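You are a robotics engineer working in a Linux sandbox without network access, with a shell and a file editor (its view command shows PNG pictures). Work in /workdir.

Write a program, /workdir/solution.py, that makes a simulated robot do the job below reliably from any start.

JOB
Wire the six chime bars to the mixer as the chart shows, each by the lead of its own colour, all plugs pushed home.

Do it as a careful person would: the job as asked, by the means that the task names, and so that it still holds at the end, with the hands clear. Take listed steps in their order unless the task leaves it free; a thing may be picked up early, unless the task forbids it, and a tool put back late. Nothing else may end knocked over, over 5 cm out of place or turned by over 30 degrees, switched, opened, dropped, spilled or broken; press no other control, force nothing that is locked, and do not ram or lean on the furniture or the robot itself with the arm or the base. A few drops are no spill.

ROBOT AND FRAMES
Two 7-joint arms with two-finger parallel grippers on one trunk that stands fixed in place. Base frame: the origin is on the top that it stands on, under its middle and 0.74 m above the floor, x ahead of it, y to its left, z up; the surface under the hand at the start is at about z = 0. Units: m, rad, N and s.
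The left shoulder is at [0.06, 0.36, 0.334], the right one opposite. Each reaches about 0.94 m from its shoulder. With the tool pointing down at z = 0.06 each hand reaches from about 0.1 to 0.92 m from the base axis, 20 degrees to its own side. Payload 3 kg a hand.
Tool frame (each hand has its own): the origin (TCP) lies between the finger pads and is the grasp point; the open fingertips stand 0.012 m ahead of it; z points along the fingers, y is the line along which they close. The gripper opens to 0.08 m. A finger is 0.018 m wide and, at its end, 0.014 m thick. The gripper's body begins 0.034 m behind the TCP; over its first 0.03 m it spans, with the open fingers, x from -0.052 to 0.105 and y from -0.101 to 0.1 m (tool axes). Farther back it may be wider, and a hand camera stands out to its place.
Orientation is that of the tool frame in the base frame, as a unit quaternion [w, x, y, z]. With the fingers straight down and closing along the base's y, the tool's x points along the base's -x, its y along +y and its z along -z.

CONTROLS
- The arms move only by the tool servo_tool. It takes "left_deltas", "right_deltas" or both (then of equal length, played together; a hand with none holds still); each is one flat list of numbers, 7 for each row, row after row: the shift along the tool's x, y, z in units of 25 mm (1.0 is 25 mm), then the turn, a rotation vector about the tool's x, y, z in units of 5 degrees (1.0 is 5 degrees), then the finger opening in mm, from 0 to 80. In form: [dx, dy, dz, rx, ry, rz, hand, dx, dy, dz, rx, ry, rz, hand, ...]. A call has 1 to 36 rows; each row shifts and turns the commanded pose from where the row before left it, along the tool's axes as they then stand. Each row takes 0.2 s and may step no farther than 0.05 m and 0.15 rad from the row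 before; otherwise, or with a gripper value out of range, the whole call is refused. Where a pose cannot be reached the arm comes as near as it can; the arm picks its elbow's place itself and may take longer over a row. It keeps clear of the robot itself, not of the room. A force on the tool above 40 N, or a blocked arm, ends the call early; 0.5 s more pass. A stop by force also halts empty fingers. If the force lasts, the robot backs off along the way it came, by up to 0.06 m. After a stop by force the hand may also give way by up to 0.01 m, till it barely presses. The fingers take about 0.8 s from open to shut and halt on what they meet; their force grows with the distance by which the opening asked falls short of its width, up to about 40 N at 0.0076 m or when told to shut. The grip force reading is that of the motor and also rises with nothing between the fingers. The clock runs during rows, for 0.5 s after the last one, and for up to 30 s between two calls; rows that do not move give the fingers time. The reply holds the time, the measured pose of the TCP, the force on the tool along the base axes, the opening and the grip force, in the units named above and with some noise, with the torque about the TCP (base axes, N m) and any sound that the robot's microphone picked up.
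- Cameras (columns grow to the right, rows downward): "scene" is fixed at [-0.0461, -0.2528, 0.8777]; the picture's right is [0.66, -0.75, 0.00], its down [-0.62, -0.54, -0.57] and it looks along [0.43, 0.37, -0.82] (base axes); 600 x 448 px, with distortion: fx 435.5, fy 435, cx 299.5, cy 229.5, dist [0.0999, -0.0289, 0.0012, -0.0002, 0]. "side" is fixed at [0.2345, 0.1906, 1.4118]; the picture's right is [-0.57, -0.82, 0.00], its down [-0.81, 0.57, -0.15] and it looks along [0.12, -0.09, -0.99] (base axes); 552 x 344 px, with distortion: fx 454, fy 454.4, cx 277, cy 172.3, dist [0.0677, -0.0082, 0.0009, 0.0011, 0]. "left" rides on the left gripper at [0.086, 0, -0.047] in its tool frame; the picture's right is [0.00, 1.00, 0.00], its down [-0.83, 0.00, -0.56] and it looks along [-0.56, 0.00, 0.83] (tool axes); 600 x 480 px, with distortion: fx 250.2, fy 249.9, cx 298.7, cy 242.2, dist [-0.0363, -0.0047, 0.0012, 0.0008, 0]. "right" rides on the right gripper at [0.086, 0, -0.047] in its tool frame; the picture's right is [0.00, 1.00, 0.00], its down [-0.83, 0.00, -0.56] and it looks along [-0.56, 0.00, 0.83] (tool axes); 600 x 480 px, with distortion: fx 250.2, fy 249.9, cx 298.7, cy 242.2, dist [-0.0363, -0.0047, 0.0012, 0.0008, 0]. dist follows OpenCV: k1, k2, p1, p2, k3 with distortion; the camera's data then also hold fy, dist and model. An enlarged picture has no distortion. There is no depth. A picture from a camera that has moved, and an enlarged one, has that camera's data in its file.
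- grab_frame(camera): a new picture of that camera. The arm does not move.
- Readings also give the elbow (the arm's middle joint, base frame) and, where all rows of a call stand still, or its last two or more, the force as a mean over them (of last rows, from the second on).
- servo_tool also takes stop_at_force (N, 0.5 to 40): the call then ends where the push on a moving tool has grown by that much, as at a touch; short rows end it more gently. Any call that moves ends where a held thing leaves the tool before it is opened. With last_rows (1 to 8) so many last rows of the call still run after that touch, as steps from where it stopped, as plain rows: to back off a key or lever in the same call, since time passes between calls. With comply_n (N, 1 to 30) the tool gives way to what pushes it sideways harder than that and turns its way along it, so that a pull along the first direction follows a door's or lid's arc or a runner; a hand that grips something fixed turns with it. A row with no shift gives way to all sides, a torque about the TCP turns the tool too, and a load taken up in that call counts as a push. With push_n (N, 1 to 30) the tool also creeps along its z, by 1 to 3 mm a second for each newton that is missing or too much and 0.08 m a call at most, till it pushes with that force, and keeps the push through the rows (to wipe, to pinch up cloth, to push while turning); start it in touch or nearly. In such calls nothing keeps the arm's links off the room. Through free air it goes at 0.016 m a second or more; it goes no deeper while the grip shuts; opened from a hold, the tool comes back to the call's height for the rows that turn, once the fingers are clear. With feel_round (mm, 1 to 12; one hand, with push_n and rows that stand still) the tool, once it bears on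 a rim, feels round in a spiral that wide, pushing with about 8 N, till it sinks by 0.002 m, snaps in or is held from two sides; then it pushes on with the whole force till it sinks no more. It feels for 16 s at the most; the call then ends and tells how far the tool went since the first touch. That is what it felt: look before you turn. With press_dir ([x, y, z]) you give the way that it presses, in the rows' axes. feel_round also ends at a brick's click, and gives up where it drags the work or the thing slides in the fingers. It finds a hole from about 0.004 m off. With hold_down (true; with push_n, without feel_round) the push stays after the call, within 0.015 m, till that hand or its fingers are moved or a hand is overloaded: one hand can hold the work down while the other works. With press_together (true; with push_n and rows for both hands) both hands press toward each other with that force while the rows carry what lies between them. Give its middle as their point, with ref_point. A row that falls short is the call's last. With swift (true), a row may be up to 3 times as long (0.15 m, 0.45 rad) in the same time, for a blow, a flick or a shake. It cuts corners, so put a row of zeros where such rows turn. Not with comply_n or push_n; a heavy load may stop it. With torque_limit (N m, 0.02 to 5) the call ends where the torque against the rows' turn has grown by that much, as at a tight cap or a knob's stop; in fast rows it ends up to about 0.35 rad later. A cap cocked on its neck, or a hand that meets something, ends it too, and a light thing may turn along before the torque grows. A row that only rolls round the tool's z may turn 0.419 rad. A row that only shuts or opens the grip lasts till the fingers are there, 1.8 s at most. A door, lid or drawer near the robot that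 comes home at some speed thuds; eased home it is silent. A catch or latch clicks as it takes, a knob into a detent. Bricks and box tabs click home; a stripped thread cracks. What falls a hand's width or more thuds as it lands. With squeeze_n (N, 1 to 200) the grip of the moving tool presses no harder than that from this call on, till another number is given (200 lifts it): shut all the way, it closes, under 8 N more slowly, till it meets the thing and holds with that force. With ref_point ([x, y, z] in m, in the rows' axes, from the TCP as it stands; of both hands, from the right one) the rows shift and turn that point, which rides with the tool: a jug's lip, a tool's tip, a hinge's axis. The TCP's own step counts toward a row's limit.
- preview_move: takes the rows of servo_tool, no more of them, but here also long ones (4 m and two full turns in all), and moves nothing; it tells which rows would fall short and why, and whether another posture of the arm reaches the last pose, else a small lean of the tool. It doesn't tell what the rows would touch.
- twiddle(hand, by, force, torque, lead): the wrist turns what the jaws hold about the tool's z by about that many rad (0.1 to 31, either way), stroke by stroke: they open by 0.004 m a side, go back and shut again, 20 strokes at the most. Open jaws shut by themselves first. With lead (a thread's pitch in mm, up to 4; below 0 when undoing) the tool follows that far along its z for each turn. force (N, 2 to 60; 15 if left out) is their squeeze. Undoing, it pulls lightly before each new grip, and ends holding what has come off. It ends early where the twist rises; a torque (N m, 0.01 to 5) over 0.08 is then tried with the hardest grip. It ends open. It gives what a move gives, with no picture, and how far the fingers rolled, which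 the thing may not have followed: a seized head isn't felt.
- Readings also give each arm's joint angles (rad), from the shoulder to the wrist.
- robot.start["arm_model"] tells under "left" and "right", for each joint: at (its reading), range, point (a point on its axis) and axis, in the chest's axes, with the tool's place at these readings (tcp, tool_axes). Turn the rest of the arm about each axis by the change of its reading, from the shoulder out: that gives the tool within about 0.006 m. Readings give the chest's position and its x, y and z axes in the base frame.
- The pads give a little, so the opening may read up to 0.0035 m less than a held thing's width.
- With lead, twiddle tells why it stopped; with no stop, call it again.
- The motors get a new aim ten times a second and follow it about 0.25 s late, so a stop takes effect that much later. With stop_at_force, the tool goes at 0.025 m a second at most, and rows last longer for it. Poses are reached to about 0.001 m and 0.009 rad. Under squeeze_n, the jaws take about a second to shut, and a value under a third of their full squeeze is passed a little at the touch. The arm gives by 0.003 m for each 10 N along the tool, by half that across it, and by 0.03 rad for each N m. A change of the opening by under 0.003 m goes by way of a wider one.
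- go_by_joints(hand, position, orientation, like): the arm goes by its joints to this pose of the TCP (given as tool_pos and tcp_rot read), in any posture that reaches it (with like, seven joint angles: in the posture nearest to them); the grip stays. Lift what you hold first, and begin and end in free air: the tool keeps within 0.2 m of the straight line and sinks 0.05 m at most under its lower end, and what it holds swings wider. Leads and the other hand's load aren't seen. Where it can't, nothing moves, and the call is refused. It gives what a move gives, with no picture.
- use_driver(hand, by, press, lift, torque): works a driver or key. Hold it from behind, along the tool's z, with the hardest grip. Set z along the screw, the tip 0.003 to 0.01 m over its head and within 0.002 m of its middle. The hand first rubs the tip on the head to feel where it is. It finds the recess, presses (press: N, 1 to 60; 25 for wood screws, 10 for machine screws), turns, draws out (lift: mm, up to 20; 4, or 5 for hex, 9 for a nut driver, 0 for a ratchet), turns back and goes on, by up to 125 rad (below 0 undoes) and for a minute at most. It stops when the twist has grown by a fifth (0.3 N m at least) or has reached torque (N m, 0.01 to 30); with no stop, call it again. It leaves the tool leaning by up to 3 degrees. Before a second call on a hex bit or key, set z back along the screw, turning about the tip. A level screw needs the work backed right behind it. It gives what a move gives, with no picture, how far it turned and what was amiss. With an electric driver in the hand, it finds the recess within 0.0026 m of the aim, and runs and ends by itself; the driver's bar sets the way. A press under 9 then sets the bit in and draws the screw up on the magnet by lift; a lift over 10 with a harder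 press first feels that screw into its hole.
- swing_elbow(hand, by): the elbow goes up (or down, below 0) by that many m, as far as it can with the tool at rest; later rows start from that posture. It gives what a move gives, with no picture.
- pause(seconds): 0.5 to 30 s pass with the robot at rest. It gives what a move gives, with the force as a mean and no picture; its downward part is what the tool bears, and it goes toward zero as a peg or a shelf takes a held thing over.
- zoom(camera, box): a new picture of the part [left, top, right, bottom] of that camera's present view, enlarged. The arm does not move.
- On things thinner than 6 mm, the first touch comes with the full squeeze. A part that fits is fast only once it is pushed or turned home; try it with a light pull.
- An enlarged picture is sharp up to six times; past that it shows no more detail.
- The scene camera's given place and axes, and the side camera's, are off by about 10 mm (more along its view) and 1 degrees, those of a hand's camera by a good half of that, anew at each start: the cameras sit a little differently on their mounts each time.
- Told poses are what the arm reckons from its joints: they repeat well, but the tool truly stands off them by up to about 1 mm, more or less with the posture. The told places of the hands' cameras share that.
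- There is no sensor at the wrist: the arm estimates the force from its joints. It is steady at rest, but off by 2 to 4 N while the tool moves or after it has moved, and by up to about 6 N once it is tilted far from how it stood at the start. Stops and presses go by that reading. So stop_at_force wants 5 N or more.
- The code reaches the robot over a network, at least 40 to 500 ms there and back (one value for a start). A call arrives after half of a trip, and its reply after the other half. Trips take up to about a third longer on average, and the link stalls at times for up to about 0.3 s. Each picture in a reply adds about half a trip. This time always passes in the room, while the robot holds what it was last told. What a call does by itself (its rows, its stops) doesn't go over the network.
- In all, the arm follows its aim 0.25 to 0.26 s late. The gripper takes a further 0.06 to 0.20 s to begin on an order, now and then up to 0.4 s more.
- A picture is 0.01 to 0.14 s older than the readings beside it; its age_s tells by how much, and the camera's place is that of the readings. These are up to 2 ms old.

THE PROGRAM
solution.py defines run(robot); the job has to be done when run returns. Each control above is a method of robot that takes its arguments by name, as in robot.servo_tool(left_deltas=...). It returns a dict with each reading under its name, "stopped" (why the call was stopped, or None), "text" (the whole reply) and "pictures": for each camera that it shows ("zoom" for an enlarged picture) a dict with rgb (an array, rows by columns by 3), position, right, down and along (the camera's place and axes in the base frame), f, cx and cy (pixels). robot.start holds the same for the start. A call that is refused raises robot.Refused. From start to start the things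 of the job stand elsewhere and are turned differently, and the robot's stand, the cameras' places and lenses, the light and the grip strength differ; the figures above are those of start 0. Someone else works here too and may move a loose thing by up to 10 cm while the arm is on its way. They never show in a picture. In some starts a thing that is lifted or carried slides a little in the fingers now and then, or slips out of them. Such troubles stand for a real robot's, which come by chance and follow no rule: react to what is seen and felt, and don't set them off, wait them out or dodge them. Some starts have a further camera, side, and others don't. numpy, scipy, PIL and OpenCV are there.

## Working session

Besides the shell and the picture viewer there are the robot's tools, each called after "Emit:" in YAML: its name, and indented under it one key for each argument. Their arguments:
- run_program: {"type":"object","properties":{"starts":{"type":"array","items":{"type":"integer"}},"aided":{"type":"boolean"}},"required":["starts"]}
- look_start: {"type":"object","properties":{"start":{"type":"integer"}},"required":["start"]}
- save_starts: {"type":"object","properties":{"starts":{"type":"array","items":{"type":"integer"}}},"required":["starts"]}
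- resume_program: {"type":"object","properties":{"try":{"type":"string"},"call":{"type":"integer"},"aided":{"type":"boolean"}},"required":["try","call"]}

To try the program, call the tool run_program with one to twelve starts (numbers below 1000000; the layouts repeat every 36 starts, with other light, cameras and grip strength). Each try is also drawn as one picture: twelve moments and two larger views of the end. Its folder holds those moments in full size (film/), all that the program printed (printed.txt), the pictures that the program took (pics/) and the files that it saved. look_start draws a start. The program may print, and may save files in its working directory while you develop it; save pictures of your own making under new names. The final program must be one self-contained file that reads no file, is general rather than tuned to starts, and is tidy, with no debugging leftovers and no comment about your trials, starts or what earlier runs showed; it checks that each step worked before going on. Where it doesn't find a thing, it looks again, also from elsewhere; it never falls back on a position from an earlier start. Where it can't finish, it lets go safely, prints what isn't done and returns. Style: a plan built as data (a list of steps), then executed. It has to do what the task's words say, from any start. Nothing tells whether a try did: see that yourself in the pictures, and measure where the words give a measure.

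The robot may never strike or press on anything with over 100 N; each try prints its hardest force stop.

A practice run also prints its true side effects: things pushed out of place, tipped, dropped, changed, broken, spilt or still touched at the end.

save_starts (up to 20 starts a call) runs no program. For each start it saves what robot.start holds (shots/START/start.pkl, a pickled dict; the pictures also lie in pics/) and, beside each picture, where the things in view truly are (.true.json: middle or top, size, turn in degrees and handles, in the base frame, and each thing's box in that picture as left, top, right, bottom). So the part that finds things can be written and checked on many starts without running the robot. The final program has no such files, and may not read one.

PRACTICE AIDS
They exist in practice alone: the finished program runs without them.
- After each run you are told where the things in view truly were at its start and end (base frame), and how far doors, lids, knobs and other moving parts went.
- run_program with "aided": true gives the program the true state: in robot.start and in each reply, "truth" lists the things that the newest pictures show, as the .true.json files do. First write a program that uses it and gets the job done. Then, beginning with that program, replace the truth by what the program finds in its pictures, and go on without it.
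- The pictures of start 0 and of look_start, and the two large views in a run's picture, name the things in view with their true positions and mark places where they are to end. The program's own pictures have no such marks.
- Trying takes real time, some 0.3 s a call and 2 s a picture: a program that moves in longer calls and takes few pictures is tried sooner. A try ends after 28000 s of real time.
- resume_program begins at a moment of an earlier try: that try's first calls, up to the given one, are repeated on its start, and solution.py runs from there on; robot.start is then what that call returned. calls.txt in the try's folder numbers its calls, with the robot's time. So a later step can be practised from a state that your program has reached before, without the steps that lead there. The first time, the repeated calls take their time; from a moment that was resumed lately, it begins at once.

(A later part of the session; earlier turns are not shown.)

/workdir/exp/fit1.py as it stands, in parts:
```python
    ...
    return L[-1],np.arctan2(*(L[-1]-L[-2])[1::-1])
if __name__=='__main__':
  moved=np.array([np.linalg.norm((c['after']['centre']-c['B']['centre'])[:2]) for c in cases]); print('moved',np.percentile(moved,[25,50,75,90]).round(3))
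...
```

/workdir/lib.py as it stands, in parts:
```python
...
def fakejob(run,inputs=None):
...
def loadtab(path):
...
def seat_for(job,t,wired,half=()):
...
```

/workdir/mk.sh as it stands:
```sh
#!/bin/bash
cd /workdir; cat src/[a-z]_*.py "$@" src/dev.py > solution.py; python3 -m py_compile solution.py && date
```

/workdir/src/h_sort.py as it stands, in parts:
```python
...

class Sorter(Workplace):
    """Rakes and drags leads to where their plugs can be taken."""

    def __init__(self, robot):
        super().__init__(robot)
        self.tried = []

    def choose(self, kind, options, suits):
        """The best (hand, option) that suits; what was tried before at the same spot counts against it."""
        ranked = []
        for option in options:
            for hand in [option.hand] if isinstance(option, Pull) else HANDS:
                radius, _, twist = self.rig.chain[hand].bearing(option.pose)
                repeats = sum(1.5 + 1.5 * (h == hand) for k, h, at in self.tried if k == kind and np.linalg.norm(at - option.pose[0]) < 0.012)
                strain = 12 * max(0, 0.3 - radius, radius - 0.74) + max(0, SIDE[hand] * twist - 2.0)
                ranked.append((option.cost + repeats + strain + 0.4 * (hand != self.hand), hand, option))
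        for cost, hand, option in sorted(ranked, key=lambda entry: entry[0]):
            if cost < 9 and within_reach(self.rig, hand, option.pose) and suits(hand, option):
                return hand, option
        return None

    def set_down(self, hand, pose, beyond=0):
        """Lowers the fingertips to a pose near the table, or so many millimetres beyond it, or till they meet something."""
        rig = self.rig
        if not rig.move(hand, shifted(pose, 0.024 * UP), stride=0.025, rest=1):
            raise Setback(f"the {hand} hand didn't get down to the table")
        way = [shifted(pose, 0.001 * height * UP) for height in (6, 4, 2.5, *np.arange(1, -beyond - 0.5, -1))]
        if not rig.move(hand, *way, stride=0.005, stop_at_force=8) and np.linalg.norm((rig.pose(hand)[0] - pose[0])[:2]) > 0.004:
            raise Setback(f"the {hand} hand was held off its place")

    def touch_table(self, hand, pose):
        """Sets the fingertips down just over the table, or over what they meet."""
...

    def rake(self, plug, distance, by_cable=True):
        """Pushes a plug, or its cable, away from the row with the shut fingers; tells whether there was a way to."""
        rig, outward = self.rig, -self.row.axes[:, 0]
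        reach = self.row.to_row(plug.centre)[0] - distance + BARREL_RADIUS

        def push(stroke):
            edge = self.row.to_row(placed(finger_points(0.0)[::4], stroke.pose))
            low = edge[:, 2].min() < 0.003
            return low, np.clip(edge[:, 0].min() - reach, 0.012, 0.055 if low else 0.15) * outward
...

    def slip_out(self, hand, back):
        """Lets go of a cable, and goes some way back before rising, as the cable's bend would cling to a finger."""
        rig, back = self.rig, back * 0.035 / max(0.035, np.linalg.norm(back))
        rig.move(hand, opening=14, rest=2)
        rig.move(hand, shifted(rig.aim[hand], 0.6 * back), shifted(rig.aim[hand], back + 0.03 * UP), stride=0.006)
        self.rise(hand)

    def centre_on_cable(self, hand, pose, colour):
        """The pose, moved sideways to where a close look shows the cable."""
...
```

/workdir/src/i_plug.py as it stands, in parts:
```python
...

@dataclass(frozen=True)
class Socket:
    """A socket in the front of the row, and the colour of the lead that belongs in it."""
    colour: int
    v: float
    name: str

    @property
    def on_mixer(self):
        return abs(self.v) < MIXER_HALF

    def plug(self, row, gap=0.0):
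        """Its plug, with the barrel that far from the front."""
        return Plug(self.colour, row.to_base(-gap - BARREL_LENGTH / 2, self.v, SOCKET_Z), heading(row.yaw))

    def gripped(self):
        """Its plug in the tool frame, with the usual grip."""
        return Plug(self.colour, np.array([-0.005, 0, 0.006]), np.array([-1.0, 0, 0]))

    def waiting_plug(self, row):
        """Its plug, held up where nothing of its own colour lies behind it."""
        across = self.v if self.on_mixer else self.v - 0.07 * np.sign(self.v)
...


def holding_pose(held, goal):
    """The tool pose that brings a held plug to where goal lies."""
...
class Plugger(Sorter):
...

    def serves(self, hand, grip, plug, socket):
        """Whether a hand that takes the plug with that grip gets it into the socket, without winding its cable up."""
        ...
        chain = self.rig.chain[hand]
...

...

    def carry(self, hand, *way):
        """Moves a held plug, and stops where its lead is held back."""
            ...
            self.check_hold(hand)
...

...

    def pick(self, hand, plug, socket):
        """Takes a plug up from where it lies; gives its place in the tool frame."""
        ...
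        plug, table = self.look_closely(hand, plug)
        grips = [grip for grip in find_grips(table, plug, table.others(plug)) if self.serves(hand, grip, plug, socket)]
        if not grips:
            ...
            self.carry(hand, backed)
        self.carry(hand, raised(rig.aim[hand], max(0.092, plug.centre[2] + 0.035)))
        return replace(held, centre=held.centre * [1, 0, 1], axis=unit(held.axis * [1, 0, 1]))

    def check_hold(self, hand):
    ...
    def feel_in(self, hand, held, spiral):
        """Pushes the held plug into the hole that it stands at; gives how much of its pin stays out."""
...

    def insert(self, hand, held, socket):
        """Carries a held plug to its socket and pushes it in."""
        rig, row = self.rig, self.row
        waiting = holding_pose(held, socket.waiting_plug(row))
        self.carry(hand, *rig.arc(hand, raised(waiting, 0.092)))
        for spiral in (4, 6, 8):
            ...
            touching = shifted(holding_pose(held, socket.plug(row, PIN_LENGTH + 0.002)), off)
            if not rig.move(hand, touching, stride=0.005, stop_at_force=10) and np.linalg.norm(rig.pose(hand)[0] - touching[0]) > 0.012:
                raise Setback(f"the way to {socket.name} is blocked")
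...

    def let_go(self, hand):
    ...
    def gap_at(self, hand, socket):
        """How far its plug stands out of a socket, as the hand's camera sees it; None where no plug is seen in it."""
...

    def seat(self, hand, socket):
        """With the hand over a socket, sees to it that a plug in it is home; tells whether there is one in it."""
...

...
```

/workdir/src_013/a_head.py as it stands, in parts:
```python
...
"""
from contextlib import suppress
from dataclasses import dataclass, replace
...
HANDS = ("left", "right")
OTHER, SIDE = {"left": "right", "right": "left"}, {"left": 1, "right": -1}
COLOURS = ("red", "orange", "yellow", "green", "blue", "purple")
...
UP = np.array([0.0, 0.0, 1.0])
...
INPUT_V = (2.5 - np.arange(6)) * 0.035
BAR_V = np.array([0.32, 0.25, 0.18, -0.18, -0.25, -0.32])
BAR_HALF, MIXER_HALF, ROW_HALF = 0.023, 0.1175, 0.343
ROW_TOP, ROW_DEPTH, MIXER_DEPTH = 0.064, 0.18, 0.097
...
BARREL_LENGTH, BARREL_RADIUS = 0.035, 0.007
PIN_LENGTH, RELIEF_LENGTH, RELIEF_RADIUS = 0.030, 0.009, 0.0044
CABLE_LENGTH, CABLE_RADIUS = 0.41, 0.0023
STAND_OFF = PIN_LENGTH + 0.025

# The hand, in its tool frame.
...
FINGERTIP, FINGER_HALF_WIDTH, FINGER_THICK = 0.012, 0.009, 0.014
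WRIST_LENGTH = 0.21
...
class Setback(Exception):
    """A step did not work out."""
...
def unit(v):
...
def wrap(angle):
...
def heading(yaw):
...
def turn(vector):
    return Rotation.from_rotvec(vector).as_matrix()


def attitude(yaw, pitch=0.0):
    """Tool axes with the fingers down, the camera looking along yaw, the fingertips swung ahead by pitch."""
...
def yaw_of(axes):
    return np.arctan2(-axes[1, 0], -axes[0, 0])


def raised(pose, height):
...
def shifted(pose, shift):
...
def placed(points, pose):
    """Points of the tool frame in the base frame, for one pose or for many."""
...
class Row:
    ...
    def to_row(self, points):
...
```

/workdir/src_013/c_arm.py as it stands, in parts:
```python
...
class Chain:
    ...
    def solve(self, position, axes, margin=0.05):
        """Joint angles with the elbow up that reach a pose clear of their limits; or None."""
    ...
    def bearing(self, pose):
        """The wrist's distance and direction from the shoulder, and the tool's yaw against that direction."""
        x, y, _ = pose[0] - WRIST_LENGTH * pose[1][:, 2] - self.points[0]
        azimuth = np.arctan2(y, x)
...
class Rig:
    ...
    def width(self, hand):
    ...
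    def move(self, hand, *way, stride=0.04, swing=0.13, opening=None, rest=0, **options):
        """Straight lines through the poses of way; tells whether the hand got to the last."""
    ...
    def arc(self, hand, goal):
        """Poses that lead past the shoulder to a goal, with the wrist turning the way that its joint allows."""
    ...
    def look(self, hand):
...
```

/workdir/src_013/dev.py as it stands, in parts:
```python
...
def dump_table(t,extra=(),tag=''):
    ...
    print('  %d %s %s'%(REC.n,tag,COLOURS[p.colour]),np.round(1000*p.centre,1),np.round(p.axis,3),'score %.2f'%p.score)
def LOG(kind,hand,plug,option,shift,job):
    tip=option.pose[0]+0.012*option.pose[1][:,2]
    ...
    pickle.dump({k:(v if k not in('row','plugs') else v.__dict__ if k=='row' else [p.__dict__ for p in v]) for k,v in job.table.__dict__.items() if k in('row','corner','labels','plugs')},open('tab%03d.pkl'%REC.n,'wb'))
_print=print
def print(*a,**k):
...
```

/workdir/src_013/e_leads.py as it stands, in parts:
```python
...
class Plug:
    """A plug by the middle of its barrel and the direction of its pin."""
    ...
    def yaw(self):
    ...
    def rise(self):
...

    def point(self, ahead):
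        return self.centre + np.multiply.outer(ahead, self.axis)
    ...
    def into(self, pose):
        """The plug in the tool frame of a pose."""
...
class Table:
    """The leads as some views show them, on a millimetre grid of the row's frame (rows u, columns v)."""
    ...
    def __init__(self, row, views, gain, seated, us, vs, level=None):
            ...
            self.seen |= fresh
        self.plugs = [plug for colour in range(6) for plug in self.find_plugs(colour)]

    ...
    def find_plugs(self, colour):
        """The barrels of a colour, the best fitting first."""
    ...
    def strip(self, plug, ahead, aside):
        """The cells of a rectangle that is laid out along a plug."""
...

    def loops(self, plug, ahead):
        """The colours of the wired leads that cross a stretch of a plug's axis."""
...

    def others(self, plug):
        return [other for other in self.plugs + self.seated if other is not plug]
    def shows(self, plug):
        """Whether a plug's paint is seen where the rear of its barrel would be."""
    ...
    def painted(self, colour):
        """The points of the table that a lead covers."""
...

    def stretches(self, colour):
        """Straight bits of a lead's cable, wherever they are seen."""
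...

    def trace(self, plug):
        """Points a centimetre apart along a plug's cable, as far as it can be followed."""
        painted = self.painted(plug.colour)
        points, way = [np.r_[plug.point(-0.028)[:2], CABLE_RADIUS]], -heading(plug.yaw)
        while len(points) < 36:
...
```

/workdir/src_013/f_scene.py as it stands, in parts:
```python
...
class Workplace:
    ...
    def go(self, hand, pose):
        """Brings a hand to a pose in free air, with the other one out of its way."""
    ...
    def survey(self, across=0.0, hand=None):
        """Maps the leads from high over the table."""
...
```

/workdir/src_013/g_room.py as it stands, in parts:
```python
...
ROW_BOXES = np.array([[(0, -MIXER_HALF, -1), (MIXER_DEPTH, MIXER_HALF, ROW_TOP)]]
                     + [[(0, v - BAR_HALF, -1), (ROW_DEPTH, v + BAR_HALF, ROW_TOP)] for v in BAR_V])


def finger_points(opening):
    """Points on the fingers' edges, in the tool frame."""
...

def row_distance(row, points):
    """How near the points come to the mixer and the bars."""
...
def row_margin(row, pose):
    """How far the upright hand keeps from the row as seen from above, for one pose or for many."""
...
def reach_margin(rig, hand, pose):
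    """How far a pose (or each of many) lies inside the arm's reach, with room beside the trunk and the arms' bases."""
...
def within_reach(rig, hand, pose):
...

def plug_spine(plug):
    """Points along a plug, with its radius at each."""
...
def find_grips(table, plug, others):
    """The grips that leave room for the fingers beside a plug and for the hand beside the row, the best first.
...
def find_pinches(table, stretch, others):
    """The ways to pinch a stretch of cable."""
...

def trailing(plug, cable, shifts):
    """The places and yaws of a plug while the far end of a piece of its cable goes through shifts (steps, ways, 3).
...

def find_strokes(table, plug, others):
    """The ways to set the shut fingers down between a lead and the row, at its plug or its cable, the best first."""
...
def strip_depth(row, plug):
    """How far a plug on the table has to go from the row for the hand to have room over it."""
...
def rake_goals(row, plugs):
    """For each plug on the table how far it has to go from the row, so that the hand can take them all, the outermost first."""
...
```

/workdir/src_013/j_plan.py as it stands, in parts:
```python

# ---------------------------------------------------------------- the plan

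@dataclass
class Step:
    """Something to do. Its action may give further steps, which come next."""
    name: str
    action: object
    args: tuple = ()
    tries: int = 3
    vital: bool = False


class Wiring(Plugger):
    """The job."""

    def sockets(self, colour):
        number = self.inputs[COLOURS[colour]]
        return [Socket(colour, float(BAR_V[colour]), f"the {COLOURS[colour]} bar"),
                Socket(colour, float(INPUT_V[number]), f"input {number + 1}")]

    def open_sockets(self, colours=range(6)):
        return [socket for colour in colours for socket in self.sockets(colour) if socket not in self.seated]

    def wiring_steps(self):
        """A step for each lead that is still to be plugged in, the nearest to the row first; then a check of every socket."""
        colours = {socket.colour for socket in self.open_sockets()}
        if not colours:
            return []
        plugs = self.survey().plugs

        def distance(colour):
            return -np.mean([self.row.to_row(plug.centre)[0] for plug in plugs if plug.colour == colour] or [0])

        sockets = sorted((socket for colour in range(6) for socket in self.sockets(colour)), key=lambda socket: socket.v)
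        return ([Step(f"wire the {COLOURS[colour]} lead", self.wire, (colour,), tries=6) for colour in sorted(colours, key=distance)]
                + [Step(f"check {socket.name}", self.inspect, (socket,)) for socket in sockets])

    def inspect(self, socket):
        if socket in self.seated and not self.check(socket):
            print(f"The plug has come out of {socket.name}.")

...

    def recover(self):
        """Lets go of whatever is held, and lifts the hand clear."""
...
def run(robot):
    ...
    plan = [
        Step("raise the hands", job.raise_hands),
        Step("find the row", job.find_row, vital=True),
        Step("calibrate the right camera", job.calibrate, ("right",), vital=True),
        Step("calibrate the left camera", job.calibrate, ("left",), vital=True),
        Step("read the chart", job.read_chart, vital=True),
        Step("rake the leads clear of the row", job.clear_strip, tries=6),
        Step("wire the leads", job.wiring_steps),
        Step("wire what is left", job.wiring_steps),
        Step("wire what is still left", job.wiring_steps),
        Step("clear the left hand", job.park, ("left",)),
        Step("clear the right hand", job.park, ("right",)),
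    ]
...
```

View /workdir/view/a.png

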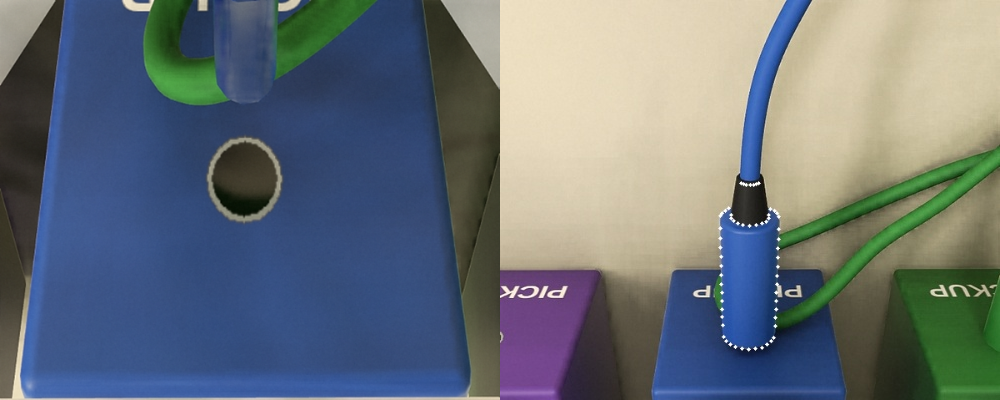

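```bash
cd /workdir; rm -rf src_018; cp -r src src_018; python3 - <<'E'
import re
def sub(f,a,b,n=1):
    s=open(f).read(); assert s.count(a)>=1,(f,a); 
    if n==1: assert s.count(a)==1,(f,a,s.count(a))
    open(f,'w').write(s.replace(a,b))
def cut(f,a,b,new=''):
    s=open(f).read(); i=s.index(a); j=s.index(b,i) if b else len(s)
    open(f,'w').write(s[:i]+new+s[j:])
f='src/a_head.py'
sub(f,'from contextlib import suppress','from contextlib import contextmanager, suppress')
sub(f,'return Rotation.from_rotvec(vector).as_matrix()','return Rotation.from_rotvec(np.reshape(vector, (-1, 3))).as_matrix().reshape(*np.shape(vector), 3)')
sub(f,'np.arctan2(-axes[1, 0], -axes[0, 0])','np.arctan2(-axes[..., 1, 0], -axes[..., 0, 0])')
sub(f,'STAND_OFF = PIN_LENGTH + 0.025','STAND_OFF = PIN_LENGTH + 0.025\nCARRY_HEIGHT = 0.092')
f='src/c_arm.py'
sub(f,'x, y, _ = pose[0] - WRIST_LENGTH * pose[1][:, 2] - self.points[0]','x, y, _ = np.moveaxis(pose[0] - WRIST_LENGTH * pose[1][..., 2] - self.points[0], -1, 0)')
f='src/e_leads.py'
sub(f,'''    def point(self, ahead):''','''    @property
    def tail(self):
        """The point of the table over which its cable begins."""
        return np.r_[self.point(-BARREL_LENGTH / 2 - RELIEF_LENGTH - 0.001)[:2], CABLE_RADIUS]

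    def point(self, ahead):''')
sub(f,'points, way = [np.r_[plug.point(-0.028)[:2], CABLE_RADIUS]], -heading(plug.yaw)','points, way = [plug.tail], -heading(plug.yaw)')
cut(f,'    def stretches(self','    def trace(self')
cut(f,'    def loops(self','    def others(self','''    def wired(self):
        """The colours of the leads that have both ends plugged in."""
        ends = [plug.colour for plug in self.seated]
        return {colour for colour in ends if ends.count(colour) == 2}

    def loops(self, plug, ahead):
        """The colours of the wired leads that cross a stretch of a plug's axis."""
        labels = self.labels[self.strip(plug, ahead, (-0.007, 0.007))]
        return {colour for colour in self.wired() if np.sum(labels == colour) > 20}

''')
sub(f,'''        self.plugs = [plug for colour in range(6) for plug in self.find_plugs(colour)]''','''        self.plugs = [plug for colour in range(6) if colour not in self.wired() for plug in self.find_plugs(colour)]''')
f='src/g_room.py'
cut(f,'@dataclass\nclass Option','def plug_spine','''def arm_margin(rig, hand, poses, yaw):
    """How much room an arm has (1 is ample, 0 none) at poses from which it is to turn the tool to yaw."""
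    _, azimuth, twist = rig.chain[hand].bearing(poses)
    return np.min([reach_margin(rig, hand, poses) / 0.03, (2.75 - SIDE[hand] * twist) / 0.6,
                   (MOST_WINDING - np.abs(azimuth + twist - yaw)) / 0.9], axis=0)


@dataclass
class Option:
    """A way to set the fingers down, and how awkward it is; once known, the hand for it and the shift that follows."""
    pose: tuple
    opening: float
    cost: float
    hand: str = None
    shift: np.ndarray = None


''')
sub(f,'''                     + [[(0, v - BAR_HALF, -1), (ROW_DEPTH, v + BAR_HALF, ROW_TOP)] for v in BAR_V])
''','''                     + [[(0, v - BAR_HALF, -1), (ROW_DEPTH, v + BAR_HALF, ROW_TOP)] for v in BAR_V])
MOST_WINDING = 3.6
''')
cut(f,'def trailing(','def find_strokes','''def trailing(plug, cable, waypoints):
    """Where a plug ends up (centres, yaws) as the last point of its cable goes through waypoints, each one or many.

    A short piece of cable carries the plug along as it lies; behind a long one it follows in the cable's track."""
    points = np.r_[cable[::-1], [plug.centre]] * [1, 1, 0]
    along = np.r_[0, np.cumsum(np.linalg.norm(np.diff(points, axis=0), axis=1))]
    stations = np.linspace(0, along[-1], 1 + max(1, round(along[-1] / 0.06)))
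    links = list(np.transpose([np.interp(stations, along, values) for values in points.T]))
    lengths = np.linalg.norm(np.diff(links, axis=0), axis=1)
    for goal in waypoints:
        for links[0] in np.linspace(*np.broadcast_arrays(links[0], goal * [1, 1, 0]), 25)[1:]:
            for k, length in enumerate(lengths):
                way = links[k + 1] - links[k]
                links[k + 1] = links[k] + length * way / (np.linalg.norm(way, axis=-1, keepdims=True) + 1e-9)
    stiff = np.clip((0.12 - along[-1]) / 0.05, 0, 1)
    centres = stiff * (points[-1] + links[0] - points[0]) + (1 - stiff) * links[-1]
    axes = stiff * plug.axis + (1 - stiff) * (links[-1] - links[-2]) / lengths[-1]
    return centres + BARREL_RADIUS * UP, np.arctan2(axes[..., 1], axes[..., 0])


class Prospect:
    """How awkward it would be to take a plug of one lead, anywhere on the table."""

    def __init__(self, rig, table, colour):
        self.rig, self.table = rig, table
        plugs, loops = np.zeros((2, *table.labels.shape), np.uint8)
        for plug in table.plugs:
            plugs[table.cells(plug_spine(plug)[0])] |= plug.colour != colour
        for wired in table.wired():
            ends = [plug.centre for plug in table.seated if plug.colour == wired]
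            cells = np.transpose(table.cells(np.r_[table.painted(wired), ends]))
            cv2.fillConvexPoly(loops, cv2.convexHull(cells[:, ::-1].astype(np.int32)), 1)
        self.to_plugs, self.to_loops = self.distances(plugs > 0), self.distances(loops > 0) - self.distances(loops == 0)
        self.to_cables = self.distances((table.labels >= 0) & (table.labels != colour))
        self.to_wired = self.distances(np.isin(table.labels, list(table.wired())))

    @staticmethod
    def distances(marked):
        return np.minimum(Table.STEP * cv2.distanceTransform((~marked).astype(np.uint8), cv2.DIST_L2, 5), 1.0)

    def hardship(self, centres, yaws, hands):
        """For plugs that lie there: 0 where one of hands takes them with ease, some units where it can't."""
        table, row = self.table, self.table.row
        poses = centres + 0.007 * UP, attitude(yaws)
        fingers = table.cells(centres + np.multiply.outer([-0.019, 0, 0.019], heading(yaws + np.pi / 2)))
        spine = table.cells(centres + np.multiply.outer([-0.03, 0, 0.03, 0.05], heading(yaws)))
        terms = [(1.5, 4, np.max([arm_margin(self.rig, hand, poses, row.yaw) for hand in hands], axis=0)),
                 (1.5, 4, (0.56 - np.abs(row.to_row(centres)[..., 1])) / 0.05),
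                 (0.6, 3, row_margin(row, poses) / 0.025),
                 (1.2, 2, (self.to_plugs[fingers].min(0) - 0.015) / 0.02),
                 (0.4, 2, (self.to_cables[fingers].min(0) - 0.008) / 0.015),
                 (0.7, 2.5, self.to_loops[spine].min(0) / 0.02)]
        return sum(weight * np.clip(1 - margin, 0, limit) for weight, limit, margin in terms)


''')
f='src/h_sort.py'
cut(f,'    def choose(self','    def set_down','''    def choose(self, kind, options, suits=lambda option: True):
        """The best option that suits, with its hand and its whole cost; what was tried before at a spot counts against it."""
        ranked = []
        for option in options:
            for hand in [option.hand] if option.hand else HANDS:
                radius, _, twist = self.rig.chain[hand].bearing(option.pose)
                repeats = sum(1.5 + 1.5 * (tried.hand == hand) for tried in self.tried[kind]
                              if np.linalg.norm(tried.pose[0] - option.pose[0]) < 0.012)
                strain = 12 * max(0, 0.3 - radius, radius - 0.74) + max(0, SIDE[hand] * twist - 2.0)
                ranked.append(replace(option, hand=hand, cost=option.cost + repeats + strain + 0.4 * (hand != self.hand)))
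        return next((option for option in sorted(ranked, key=lambda option: option.cost)
                     if option.cost < 9 and within_reach(self.rig, option.hand, option.pose) and suits(option)), None)

''')
sub(f,'self.tried = []','self.tried = {"rake": [], "drag": [], "grip": []}')
cut(f,'    def rake(self','    def slip_out','''    def choose_stroke(self, plug, distance, by_cable=True):
        """The best way to push a plug, or its cable, that far from the row; or None."""
        reach, strokes = self.row.to_row(plug.centre)[0] - distance + BARREL_RADIUS, []
        for stroke in find_strokes(self.table, plug, self.table.others(plug)):
            edge = self.row.to_row(placed(finger_points(0.0)[::4], stroke.pose))[:, 0].min()
            if by_cable or not on_table(stroke.pose):
                length = np.clip(edge - reach, 0.012, 0.055 if on_table(stroke.pose) else 0.15)
                strokes.append(replace(stroke, shift=-length * self.row.axes[:, 0]))

        def suits(stroke):
            end = shifted(stroke.pose, stroke.shift)
            return within_reach(self.rig, stroke.hand, end) and all(
                self.rig.chain[stroke.hand].solve(*pose) is not None for pose in (stroke.pose, end, raised(stroke.pose, 0.14)))

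        return self.choose("rake", strokes, suits)

    def rake(self, stroke):
        """Makes a stroke with the shut fingers."""
        rig, hand = self.rig, stroke.hand
        self.tried["rake"].append(stroke)
        LOG('rake', stroke, self)
        self.go(hand, raised(stroke.pose, 0.14))
        rig.opening[hand] = 0
        rig.move(hand, raised(stroke.pose, 0.07), rest=2)
        (self.touch_table if on_table(stroke.pose) else self.set_down)(hand, stroke.pose)
        rig.move(hand, shifted(rig.aim[hand], stroke.shift), stride=0.006, stop_at_force=15)
        rig.move(hand, shifted(rig.aim[hand], 0.004 * (UP - unit(stroke.shift))), raised(rig.aim[hand], 0.14))

    def clear_strip(self):
        """Rakes the leads out of the strip before the row in which the hand has no room, keeping them apart."""
        made_way = []
        for _ in range(4 if self.seated else 36):
            for plug, need in rake_goals(self.row, self.survey().plugs):
                in_strip = strip_depth(self.row, plug) > 0.001
                if in_strip or (need > 0.012 and made_way.count(plug.colour) < 3):
                    stroke = self.choose_stroke(plug, need, by_cable=in_strip)
                    if stroke:
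                        made_way += [] if in_strip else [plug.colour]
                        self.rake(stroke)
                        break
            else:
                return

    def overstretch(self, colour, point, length, shifts):
        """Which of shifts would take a point of a lead, that length of cable from its far end, beyond a socket's tether."""
        beyond = np.zeros(shifts.shape[:-1], bool)
        for anchor in (plug.tail for plug in self.seated.values() if plug.colour == colour):
            beyond |= np.linalg.norm(point + shifts - anchor, axis=-1) > max(length - 0.04, np.linalg.norm(point - anchor))
        return beyond

    def choose_pull(self, prospect, plug, hands):
        """The best way to pinch a plug's cable and draw the plug to where one of hands can take it; or None."""
        table, cable, pulls = self.table, self.table.trace(plug), []
        for k in range(2, min(len(cable) - 2, 28)):
            pinches = find_pinches(table, Plug(plug.colour, cable[k], unit(cable[k - 2] - cable[k + 2])), table.others(plug))
            if not pinches:
                continue
            centres, yaws = trailing(plug, cable[:k + 1], [cable[k] + SHIFTS])
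            costs = (prospect.hardship(centres, yaws, hands) + 5 * np.linalg.norm(SHIFTS, axis=-1) + 0.05 * k
                     + 1.5 * np.maximum.accumulate(prospect.to_wired[table.cells(cable[k] + SHIFTS)] < 0.012)
                     + 99 * (np.linalg.norm(centres - plug.centre, axis=-1) < 0.03)
                     + 99 * self.overstretch(plug.colour, cable[k], CABLE_LENGTH - 0.01 * k, SHIFTS))
            for pinch in pinches:
                poses = shifted(pinch.pose, SHIFTS)
                for hand in HANDS:
                    room = np.minimum(reach_margin(self.rig, hand, poses), row_margin(self.row, poses) + 0.01)
                    open_costs = np.where(np.minimum.accumulate(room) > 0.002, costs, 99)
                    best = np.unravel_index(open_costs.argmin(), costs.shape)
                    pulls.append(replace(pinch, cost=pinch.cost + open_costs[best], hand=hand, shift=SHIFTS[best]))
        return self.choose("drag", pulls)

    def drag(self, pull, colour):
        """Pinches a cable and draws it along."""
        rig, hand = self.rig, pull.hand
        self.tried["drag"].append(pull)
        LOG('drag', pull, self)
        self.go(hand, raised(pull.pose, 0.14))
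        rig.opening[hand] = 1000 * pull.opening
        self.touch_table(hand, self.centre_on_cable(hand, pull.pose, colour))
        rig.move(hand, opening=0, rest=3)
        print('  pinch %.4f %.4f' % (rig.width(hand), rig.pose(hand)[0][2] - FINGERTIP))
        if not 0.0008 < rig.width(hand) < 0.006:
            raise Setback(f"the fingers didn't get the {COLOURS[colour]} cable")
        start = shifted(rig.aim[hand], 0.018 * UP)
        rig.move(hand, start, stride=0.01)
        rig.move(hand, shifted(start, pull.shift), stride=0.01, stop_at_force=12)
        rig.move(hand, shifted(rig.aim[hand], -0.01 * UP), stride=0.005, stop_at_force=8)
        self.slip_out(hand, (start[0] - rig.aim[hand][0]) * [1, 1, 0])

''')
sub(f,'''class Sorter(Workplace):''','''SHIFTS = np.arange(0.01, 0.25, 0.01)[:, None, None] * heading(np.arange(24) * np.pi / 12)


class Sorter(Workplace):''')
sub('src/g_room.py','''def row_distance(row''','''def on_table(pose):
    """Whether the fingertips are low enough to catch a cable."""
    return placed(finger_points(0.0), pose)[:, 2].min() < 0.003


def row_distance(row''')

f='src/i_plug.py'
cut(f,'    def gripped(self','    def waiting_plug','''    def stations(self, row):
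        """Its plug at both ends of the way in."""
        return [self.plug(row, gap) for gap in (0.0, STAND_OFF)]

    def gripped(self):
        """Its plug in the tool frame, with the usual grip."""
        return Plug(self.colour, np.array([-0.005, 0, 0.006]), np.array([-1.0, 0, 0]))

''')
cut(f,'    def serves(self','    def carry(self','''    def serves(self, grip, plug, goals):
        """Whether the hand that takes a plug with that grip gets it to the goals, without winding its cable up."""
        chain = self.rig.chain[grip.hand]
        poses = [holding_pose(plug.into(grip.pose), goal) for goal in goals]
        return all(within_reach(self.rig, grip.hand, pose)
                   and abs(sum(chain.bearing(pose)[1:]) - sum(chain.bearing(grip.pose)[1:])) < MOST_WINDING for pose in poses)

    def hands_for(self, socket):
        """The hands that reach a socket, the one at work first."""
        poses = [holding_pose(socket.gripped(), goal) for goal in socket.stations(self.row)]
        hands = [hand for hand in (self.hand, OTHER[self.hand]) if all(within_reach(self.rig, hand, pose) for pose in poses)]
        return hands or [max(HANDS, key=lambda hand: reach_margin(self.rig, hand, poses[0]))]

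    def choose_grip(self, plug, others, goals, hand=None):
        grips = [replace(grip, hand=hand) for grip in find_grips(self.table, plug, others)]
        return self.choose("grip", grips, lambda grip: self.serves(grip, plug, goals))

''')
sub(f,'def pick(self, hand, plug, socket):','def pick(self, hand, plug, goals):')
sub(f,'if self.serves(hand, grip, plug, socket)]','if self.serves(replace(grip, hand=hand), plug, goals)]')
sub(f,'max(0.092, plug.centre[2] + 0.035)','max(CARRY_HEIGHT, plug.centre[2] + 0.035)')
sub(f,'''    def insert(self, hand, held, socket):
        """Carries a held plug to its socket and pushes it in."""''','''    def insert(self, hand, held, socket, wipe=False):
        """Carries a held plug to its socket and pushes it in; on later tries its pin first wipes cables off the front."""''')
sub(f,'raised(waiting, 0.092)','raised(waiting, CARRY_HEIGHT)')
sub(f,'''            if not rig.move(hand, touching, stride=0.005''','''            if wipe or spiral > 4:
                rig.move(hand, shifted(ready, 0.025 * UP), shifted(touching, 0.025 * UP), shifted(touching, -0.02 * UP),
                         stride=0.005, stop_at_force=10)
            if not rig.move(hand, touching, stride=0.005''')
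cut(f,'    def seat(self',None,'''    def take_seated(self, hand, socket, gap):
        """From over a socket, grips the plug that stands out of it by gap."""
        pose = holding_pose(socket.gripped(), socket.plug(self.row, gap + 0.0015))
        self.rig.move(hand, raised(pose, 0.08), opening=21)
        self.set_down(hand, pose)
        self.rig.move(hand, opening=0, rest=4)
        self.check_hold(hand)

    @contextmanager
    def drawn_out(self, hand, socket):
        """Draws the gripped plug out of a socket; if what is then done with it fails, it is laid down before the socket."""
        ready = holding_pose(socket.gripped(), socket.plug(self.row, STAND_OFF))
        self.seated.pop(socket, None)
        self.rig.move(hand, ready, stride=0.005)
        with self.holding(hand, raised(ready, 0.014)):
            self.carry(hand, raised(ready, CARRY_HEIGHT))
            yield socket.gripped()

    def seat(self, hand, socket):
        """With the hand over a socket, sees to it that a plug in it is home; tells whether there is one in it."""
        self.seated.pop(socket, None)
        for allowed, afresh in ((0.0003, False), (0.001, False), (0.001, True), (0.0012, True), (0.0015, False)):
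            gap = self.gap_at(hand, socket)
            if gap is None:
                return False
            if gap < allowed:
                self.seated[socket] = socket.plug(self.row)
                return True
            self.take_seated(hand, socket, gap)
            if afresh:
                with self.drawn_out(hand, socket) as held:
                    self.insert(hand, held, socket, wipe=True)
            else:
                self.feel_in(hand, socket.gripped(), 1)
                self.let_go(hand)
        raise Setback(f"the {COLOURS[socket.colour]} plug won't go home in {socket.name}")

    def go_over(self, socket):
        """Brings a hand over a socket; gives that hand."""
        hand, pose = self.hands_for(socket)[0], holding_pose(socket.gripped(), socket.plug(self.row))
        if hand != self.hand or np.linalg.norm(self.rig.aim[hand][0] - raised(pose, 0.11)[0]) > 0.15:
            self.go(hand, raised(pose, 0.14))
        self.rig.move(hand, *self.rig.arc(hand, raised(pose, 0.11)), opening=21, rest=2)
        return hand

    def check(self, socket):
        """Goes over a socket and seats the plug in it; tells whether there is one."""
        return self.seat(self.go_over(socket), socket)

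    def put_back(self, hand, pose):
        """Lays a held plug down where it was taken."""
        rig = self.rig
        if rig.width(hand) > 0.005 and rig.opening[hand] == 0 and rig.aim[hand][0][2] > pose[0][2] + 0.01:
            if row_distance(self.row, [rig.aim[hand][0]]) < STAND_OFF and rig.aim[hand][0][2] < ROW_TOP:
                rig.move(hand, shifted(rig.aim[hand], -0.035 * self.row.axes[:, 0]), stride=0.01)
            self.rise(hand, CARRY_HEIGHT)
            rig.move(hand, *rig.arc(hand, raised(pose, CARRY_HEIGHT)), stride=0.025, swing=0.1)
            rig.move(hand, shifted(pose, 0.006 * UP), stride=0.005, stop_at_force=8)

    @contextmanager
    def holding(self, hand, pose):
        """Lets go of a plug once something has been done with it; if that fails, the plug is first laid down at pose."""
        try:
            yield
        except Setback:
            self.put_back(hand, pose)
            raise
        finally:
            self.let_go(hand)

    @contextmanager
    def picked_up(self, grip, plug, goals):
        """Takes a plug from the table; a grip that leads to nothing counts as tried twice."""
        self.tried["grip"] += [grip, grip]
        with self.holding(grip.hand, grip.pose):
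            yield self.pick(grip.hand, plug, goals)
        self.tried["grip"].pop()

    def lay_down(self, hand, held, goal):
        pose = holding_pose(held, goal)
        self.carry(hand, *self.rig.arc(hand, raised(pose, CARRY_HEIGHT)))
        self.rig.move(hand, shifted(pose, 0.003 * UP), stride=0.005, stop_at_force=8)

    def plug_in(self, grip, plug, socket):
        LOG('plug ' + socket.name, grip, self)
        with self.picked_up(grip, plug, socket.stations(self.row)) as held:
            self.insert(grip.hand, held, socket)
        if not self.seat(grip.hand, socket):
            raise Setback(f"the {COLOURS[socket.colour]} plug didn't stay in {socket.name}")

    def move_plug(self, grip, plug, goal):
        LOG('move ' + COLOURS[plug.colour], grip, self, goal)
        with self.picked_up(grip, plug, [goal]) as held:
            self.lay_down(grip.hand, held, goal)

    def unplug(self, socket, goal):
        hand = self.go_over(socket)
        LOG('unplug ' + socket.name, Option(self.rig.aim[hand], 0, 0, hand), self, goal)
        self.take_seated(hand, socket, 0.0)
        with self.drawn_out(hand, socket) as held:
            self.lay_down(hand, held, goal)
''')
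f='src/j_plan.py'
cut(f,'# ---------------------------------------------------------------- the plan','    def recover(self','''# ---------------------------------------------------------------- the plan

@dataclass
class Step:
    """Something to do. Its action may give further steps, which come next."""
    name: str
    action: object
    args: tuple = ()
    tries: int = 1
    vital: bool = False


class Chooser(Plugger):
    """Weighs the moves that may bring a lead nearer to being wired. Each comes as its cost and its step."""

    def sockets(self, colour):
        number = self.inputs[COLOURS[colour]]
        return [Socket(colour, float(BAR_V[colour]), f"the {COLOURS[colour]} bar"),
                Socket(colour, float(INPUT_V[number]), f"input {number + 1}")]

    def open_sockets(self, colours=range(6)):
        return [socket for colour in colours for socket in self.sockets(colour) if socket not in self.seated]

    def loose_ends(self, colour):
        """Each loose plug of a lead with the socket that it is for, so that the lead doesn't cross itself."""
        sockets = self.open_sockets([colour])
        plugs = [plug for plug in self.table.plugs if plug.colour == colour][:len(sockets)]
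        if not plugs:
            return []
        leftward = np.sign(sockets[0].v - sockets[-1].v)
        if len(plugs) == 2:
            return list(zip(sorted(plugs, key=lambda plug: -leftward * self.row.to_row(plug.centre)[1]), sockets))
        return [(plugs[0], sockets[int(leftward * (plugs[0].axis @ self.row.axes[:, 1]) < 0)])]

    def far_hardship(self, prospect, plug, waypoints):
        """The hardship at a lead's other loose plug, once the tail of this one has gone through waypoints."""
        return sum(prospect.hardship(*trailing(far, np.r_[self.table.trace(far), [plug.tail]], waypoints), self.hands_for(socket))
                   for far, socket in self.loose_ends(plug.colour) if far is not plug)

    def best_place(self, prospect, hand, plug, socket, least=0.0):
        """Where a hand had best lay a plug, at least that far off, for it and the lead's other plug to be taken; and the cost."""
        shifts, turns = 1.5 * SHIFTS, np.linspace(-1.5, 1.5, 7)[:, None, None]
        lengths, slack = np.linalg.norm(shifts, axis=-1), 0.08 * plug.axis + shifts
        yaws = plug.yaw + turns + 0 * lengths
        centres = (plug.tail + shifts + 0.027 * heading(yaws)) * [1, 1, 0] + BARREL_RADIUS * UP
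        poses = centres + 0.007 * UP - 0.005 * heading(yaws), attitude(yaws)
        bearing = sum(self.rig.chain[hand].bearing((plug.centre, attitude(plug.yaw)))[1:])
        costs = (prospect.hardship(centres, yaws, self.hands_for(socket)) + self.far_hardship(prospect, plug, [plug.tail + shifts])
                 + 4 * lengths + 8 * np.maximum(0, -shifts @ plug.axis)
                 + 0.5 * np.abs(wrap(yaws - np.arctan2(slack[..., 1], slack[..., 0])))
                 + 99 * ((arm_margin(self.rig, hand, poses, bearing + turns) < 0.2) | (row_margin(self.row, poses) < 0.005))
                 + 99 * (lengths + 0.04 * np.abs(turns) < max(least, 0.04)))
        if socket not in self.seated:
            costs += 99 * self.overstretch(plug.colour, plug.tail, CABLE_LENGTH - 0.02, shifts)
        best = np.unravel_index(costs.argmin(), costs.shape)
        return Plug(plug.colour, centres[best], heading(yaws[best])), costs[best]

    def pluggings(self, prospect, colour):
        for plug, socket in self.loose_ends(colour):
            grip = self.choose_grip(plug, self.table.others(plug), socket.stations(self.row))
            if grip:
                way = [goal.tail for goal in (socket.waiting_plug(self.row), *socket.stations(self.row)[::-1])]
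                yield (grip.cost + 0.5 * socket.on_mixer + self.far_hardship(prospect, plug, way),
                       Step(f"plug into {socket.name}", self.plug_in, (grip, plug, socket)))

    def shiftings(self, prospect, colour):
        """The ways to move a loose plug of a lead: by its barrel, by its cable, or by raking."""
        name = COLOURS[colour]
        for plug, socket in self.loose_ends(colour):
            for grip in filter(None, (self.choose_grip(plug, self.table.others(plug), [], hand) for hand in HANDS)):
                goal, cost = self.best_place(prospect, grip.hand, plug, socket)
                yield 1 + grip.cost + cost, Step(f"move a {name} plug", self.move_plug, (grip, plug, goal))
            staying = self.far_hardship(prospect, plug, [])
            pull = self.choose_pull(prospect, plug, self.hands_for(socket))
            if pull:
                yield 1.5 + pull.cost + staying, Step(f"drag the {name} cable", self.drag, (pull, colour))
            depth = strip_depth(self.row, plug) if plug.centre[2] < ROW_TOP else 0
            stroke = self.choose_stroke(plug, depth + 0.01) if depth > 0.001 else None
            if stroke:
                cost = prospect.hardship(plug.centre + stroke.shift, plug.yaw, self.hands_for(socket))
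                yield 0.5 + stroke.cost + cost + staying, Step(f"rake the {name} lead", self.rake, (stroke,))

    def unpluggings(self, prospect, colour):
        """The way to draw a lead out by the end that is already plugged in."""
        for socket in self.sockets(colour):
            if socket in self.seated:
                goal, cost = self.best_place(prospect, self.hands_for(socket)[0], socket.plug(self.row, STAND_OFF), socket,
                                             least=0.1 if self.loose_ends(colour) else 0.25)
                yield cost, Step(f"draw the plug out of {socket.name}", self.unplug, (socket, goal))

    def blockers(self, colour):
        """The colours of the plugs that alone keep the fingers from a plug of this lead."""
        return {other.colour for plug, socket in self.loose_ends(colour)
                if not find_grips(self.table, plug, self.table.others(plug))
                for other in self.table.plugs if other.colour != colour and np.linalg.norm(other.centre - plug.centre) < 0.09
                and find_grips(self.table, plug, [rest for rest in self.table.others(plug) if rest is not other])}

    def best_move(self, colour, count):
        """The step to take next for a lead; the more it has had, the less is put off by shifting it about."""
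        prospect = Prospect(self.rig, self.table, colour)
        moves = list(self.pluggings(prospect, colour))
        if all(cost > 2 for cost, _ in moves):
            shiftings = list(self.shiftings(prospect, colour))
            for other in self.blockers(colour):
                shiftings += self.shiftings(Prospect(self.rig, self.table, other), other)
            moves += [(cost + 0.5 * count, step) for cost, step in shiftings]
            moves += [(cost + 5, step) for cost, step in self.unpluggings(prospect, colour)]
        print('  moves', ['%s %.1f' % (step.name, cost) for cost, step in moves])
        cost, step = min(moves, key=lambda move: move[0], default=(99, None))
        if cost >= 99:
            raise Setback(f"there is no way to get at the {COLOURS[colour]} lead")
        return step


class Wiring(Chooser):
    """The job."""

    def __init__(self, robot):
        super().__init__(robot)
        self.turns = []

    def wiring_steps(self):
        """Wiring all that is open, then a check of every socket."""
        sockets = sorted((socket for colour in range(6) for socket in self.sockets(colour)), key=lambda socket: socket.v)
        checks = [Step(f"check {socket.name}", self.inspect, (socket,), tries=2) for socket in sockets]
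        return self.lead_steps() + checks if self.open_sockets() else []

    def lead_steps(self):
        return [Step("rake the leads clear of the row", self.clear_strip, tries=2 if self.seated else 6),
                Step("choose a lead", self.choose_lead, tries=3)] if self.open_sockets() and len(self.turns) < 16 else []

    def choose_lead(self):
        """A lead that was begun goes first, except right after a failed turn; then the one nearest to the row."""
        colours = {socket.colour for socket in self.open_sockets()}
        failed = bool(colours.intersection(self.turns[-1:]))

        def rank(colour):
            places = [self.row.to_row(plug.centre)[0] for plug, _ in self.loose_ends(colour)]
            return self.turns.count(colour) if failed else colour not in self.turns, -np.mean(places or [-1])

        self.turns.append(min(colours, key=rank))
        return [self.wiring_step(self.turns[-1], 0), Step("go on to the next lead", self.lead_steps)]

    def wiring_step(self, colour, count):
        return Step(f"wire the {COLOURS[colour]} lead", self.wire, (colour, count), tries=2)

    def wire(self, colour, count):
        """Looks at a lead; gives the next move for it, and another look."""
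        if count < 10 and self.open_sockets([colour]):
            self.look_for(colour)
            if self.open_sockets([colour]):
                return [self.best_move(colour, count), self.wiring_step(colour, count + 1)]
        return []

    def look_for(self, colour):
        """Maps the table till a loose plug of a lead is seen, and checks its sockets where they don't look as expected."""
        for across in (0.0, 0.25, -0.25):
            table = self.survey(across)
            doubtful = [socket for socket in self.sockets(colour) if abs(socket.v - across) < 0.4
                        and (socket in self.seated) != table.shows(socket.plug(self.row))]
            if any([(socket in self.seated) != self.check(socket) for socket in doubtful]):
                self.survey(across)
            if self.loose_ends(colour) or not self.open_sockets([colour]):
                return

    def inspect(self, socket):
        if socket in self.seated and not self.check(socket):
            print(f"The plug has come out of {socket.name}.")

''')
sub(f,'''        Step("raise the hands", job.raise_hands),
        Step("find the row", job.find_row, vital=True),
        Step("calibrate the right camera", job.calibrate, ("right",), vital=True),
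        Step("calibrate the left camera", job.calibrate, ("left",), vital=True),
        Step("read the chart", job.read_chart, vital=True),
        Step("rake the leads clear of the row", job.clear_strip, tries=6),
''','''        Step("raise the hands", job.raise_hands),
        Step("find the row", job.find_row, tries=3, vital=True),
        Step("calibrate the right camera", job.calibrate, ("right",), tries=3, vital=True),
        Step("calibrate the left camera", job.calibrate, ("left",), tries=3, vital=True),
        Step("read the chart", job.read_chart, tries=3, vital=True),
''')
sub(f,'job.park, ("left",))','job.park, ("left",), tries=3)')
sub(f,'job.park, ("right",))','job.park, ("right",), tries=3)')
f='src/dev.py'
cut(f,'def LOG(','_print=print','''def LOG(kind,option,job,goal=None):
    tip=option.pose[0]+0.012*option.pose[1][:,2]; shift=np.zeros(3) if option.shift is None else option.shift
    if goal is not None: shift=goal.centre-tip
    print('%d t=%.0f %s %s'%(REC.n,job.rig.reading['clock'],kind,option.hand),'at',np.round(1000*job.row.to_row(tip)).astype(int),'pitch %.2f cost %.1f'%(np.arcsin(-option.pose[1][2,0]),option.cost),np.round(1000*shift@job.row.axes).astype(int)[:2])
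    dump_table(job.table,[(tip,tip+shift+1e-3)]+([(goal.point(-0.0175),goal.point(0.0475))] if goal is not None else []))
    pickle.dump(dict({k:(v if k not in('row','plugs') else v.__dict__ if k=='row' else [p.__dict__ for p in v]) for k,v in job.table.__dict__.items() if k in('row','corner','labels','plugs')},seated=[(s.colour,s.on_mixer) for s in job.seated]),open('tab%03d.pkl'%REC.n,'wb'))
''')
E
./mk.sh; cat exp/data1.py
```

```text
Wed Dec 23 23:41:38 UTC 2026
from lib import *
import re
cases=[]
for run in sorted(glob.glob('runs/01[38]_*')):
    L=[l for l in open(run+'/full.txt').read().split('\n') if re.match(r'\d+ t=',l) or l.startswith('wire the')]
    job=fakejob(run[5:])
    for a,b in zip(L,L[1:]):
        m=re.match(r'(\d+) t=\d+ plug (the \w+ bar|input \d) (\w+) (\w+) \[([^\]]*)\]',a); m2=re.match(r'(\d+) t=',b)
        if not m or not m2: continue
        c=COLOURS.index(m[4]); t=loadtab(f'{run}/tab{int(m[1]):03d}.pkl'); t2=loadtab(f'{run}/tab{int(m2[1]):03d}.pkl')
        ps=[p for p in t.plugs if p.colour==c and p.centre[2]<0.03]; qs=[p for p in t2.plugs if p.colour==c and p.centre[2]<0.03]
        if len(ps)!=2 or len(qs)!=1: continue
        at=np.array(m[5].split(),float)/1000
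        ps.sort(key=lambda p:np.linalg.norm(t.row.to_row(p.centre)-at))
        if np.linalg.norm(ps[0].centre-ps[1].centre)<0.1: continue
        s=job.sockets(c)[int('input' in m[2])]
        cases.append(dict(run=run[5:],n=int(m[1]),row=t.row.__dict__,A=ps[0].__dict__,B=ps[1].__dict__,after=qs[0].__dict__,v=s.v,c=c,fromB=t.trace(ps[1]),fromA=t.trace(ps[0])))
pickle.dump(cases,open('cases.pkl','wb')); print(len(cases))
print(np.percentile([len(c['fromB']) for c in cases],[2,10,25,50,90]))
```

```bash
cd /workdir; cat > exp/ev1.py <<'E'
from lib import *
import lib,re,sys,time,builtins,multiprocessing as mp
def events(run):
    L=[l for l in open(f'runs/{run}/full.txt').read().split('\n') if re.match(r'\d+ t=',l) or l.startswith('wire the')]
    seated=set(); out=[]; began=False
    for a,b in zip(L,L[1:]+['1 t=']):
        m=re.match(r'(\d+) t=\d+ (plug the \w+ bar|plug input \d|drag|rake) (\w+) (\w+) ',a)
        if not m: continue
        c=COLOURS.index(m[4]); began|=m[2]!='rake'
        if began: out.append((int(m[1]),c,m[2],set(seated),not b.startswith('wire')))
        if m[2].startswith('plug') and not b.startswith('wire'): seated.add((c,'input' in m[2]))
    return out
def setup(job,run,n,seated):
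    t=loadtab(f'runs/{run}/tab{n:03d}.pkl'); seat_for(job,t,[],[(c,int(k)) for c,k in seated])
    t.plugs=[p for p in t.plugs if p.colour not in t.wired()]; return t
def do(run):
    job=fakejob(run); res=[]; said=[]
    lib.print=lambda *a,**k: said.append(a)
    for n,c,kind,seated,ok in events(run):
        setup(job,run,n,seated); t0=time.time(); said.clear()
        try: name=job.best_move(c,0).name
        except Setback as e: name='NONE'
        res.append((run,n,COLOURS[c],kind,ok,name,said[0][1],time.time()-t0,len(job.open_sockets([c]))))
    return res
if __name__=='__main__':
    runs=sorted(r[5:] for r in glob.glob('runs/01[38]_*'))
    res=sum(mp.Pool(6).map(do,runs),[]); pickle.dump(res,open('ev1.pkl','wb'))
    print(len(res),'max time',max(r[7] for r in res))
    from collections import Counter
    print(Counter((r[8],r[3].split()[0],r[5].split()[0]) for r in res))
E
nproc; time ./py exp/ev1.py
```

```text
2
490 max time 7.227572202682495
Counter({(1, 'plug', 'plug'): 163, (2, 'plug', 'plug'): 106, (1, 'drag', 'drag'): 68, (1, 'drag', 'move'): 38, (2, 'plug', 'move'): 37, (1, 'drag', 'draw'): 17, (1, 'rake', 'rake'): 10, (1, 'drag', 'plug'): 9, (2, 'drag', 'drag'): 8, (2, 'plug', 'drag'): 7, (1, 'drag', 'rake'): 4, (2, 'drag', 'move'): 4, (2, 'plug', 'rake'): 3, (1, 'rake', 'plug'): 3, (1, 'plug', 'drag'): 3, (0, 'plug', 'draw'): 3, (0, 'drag', 'draw'): 3, (2, 'drag', 'plug'): 2, (0, 'rake', 'draw'): 1, (2, 'rake', 'plug'): 1})
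real	1m50.273s
user	3m28.619s
sys	0m3.975s
```

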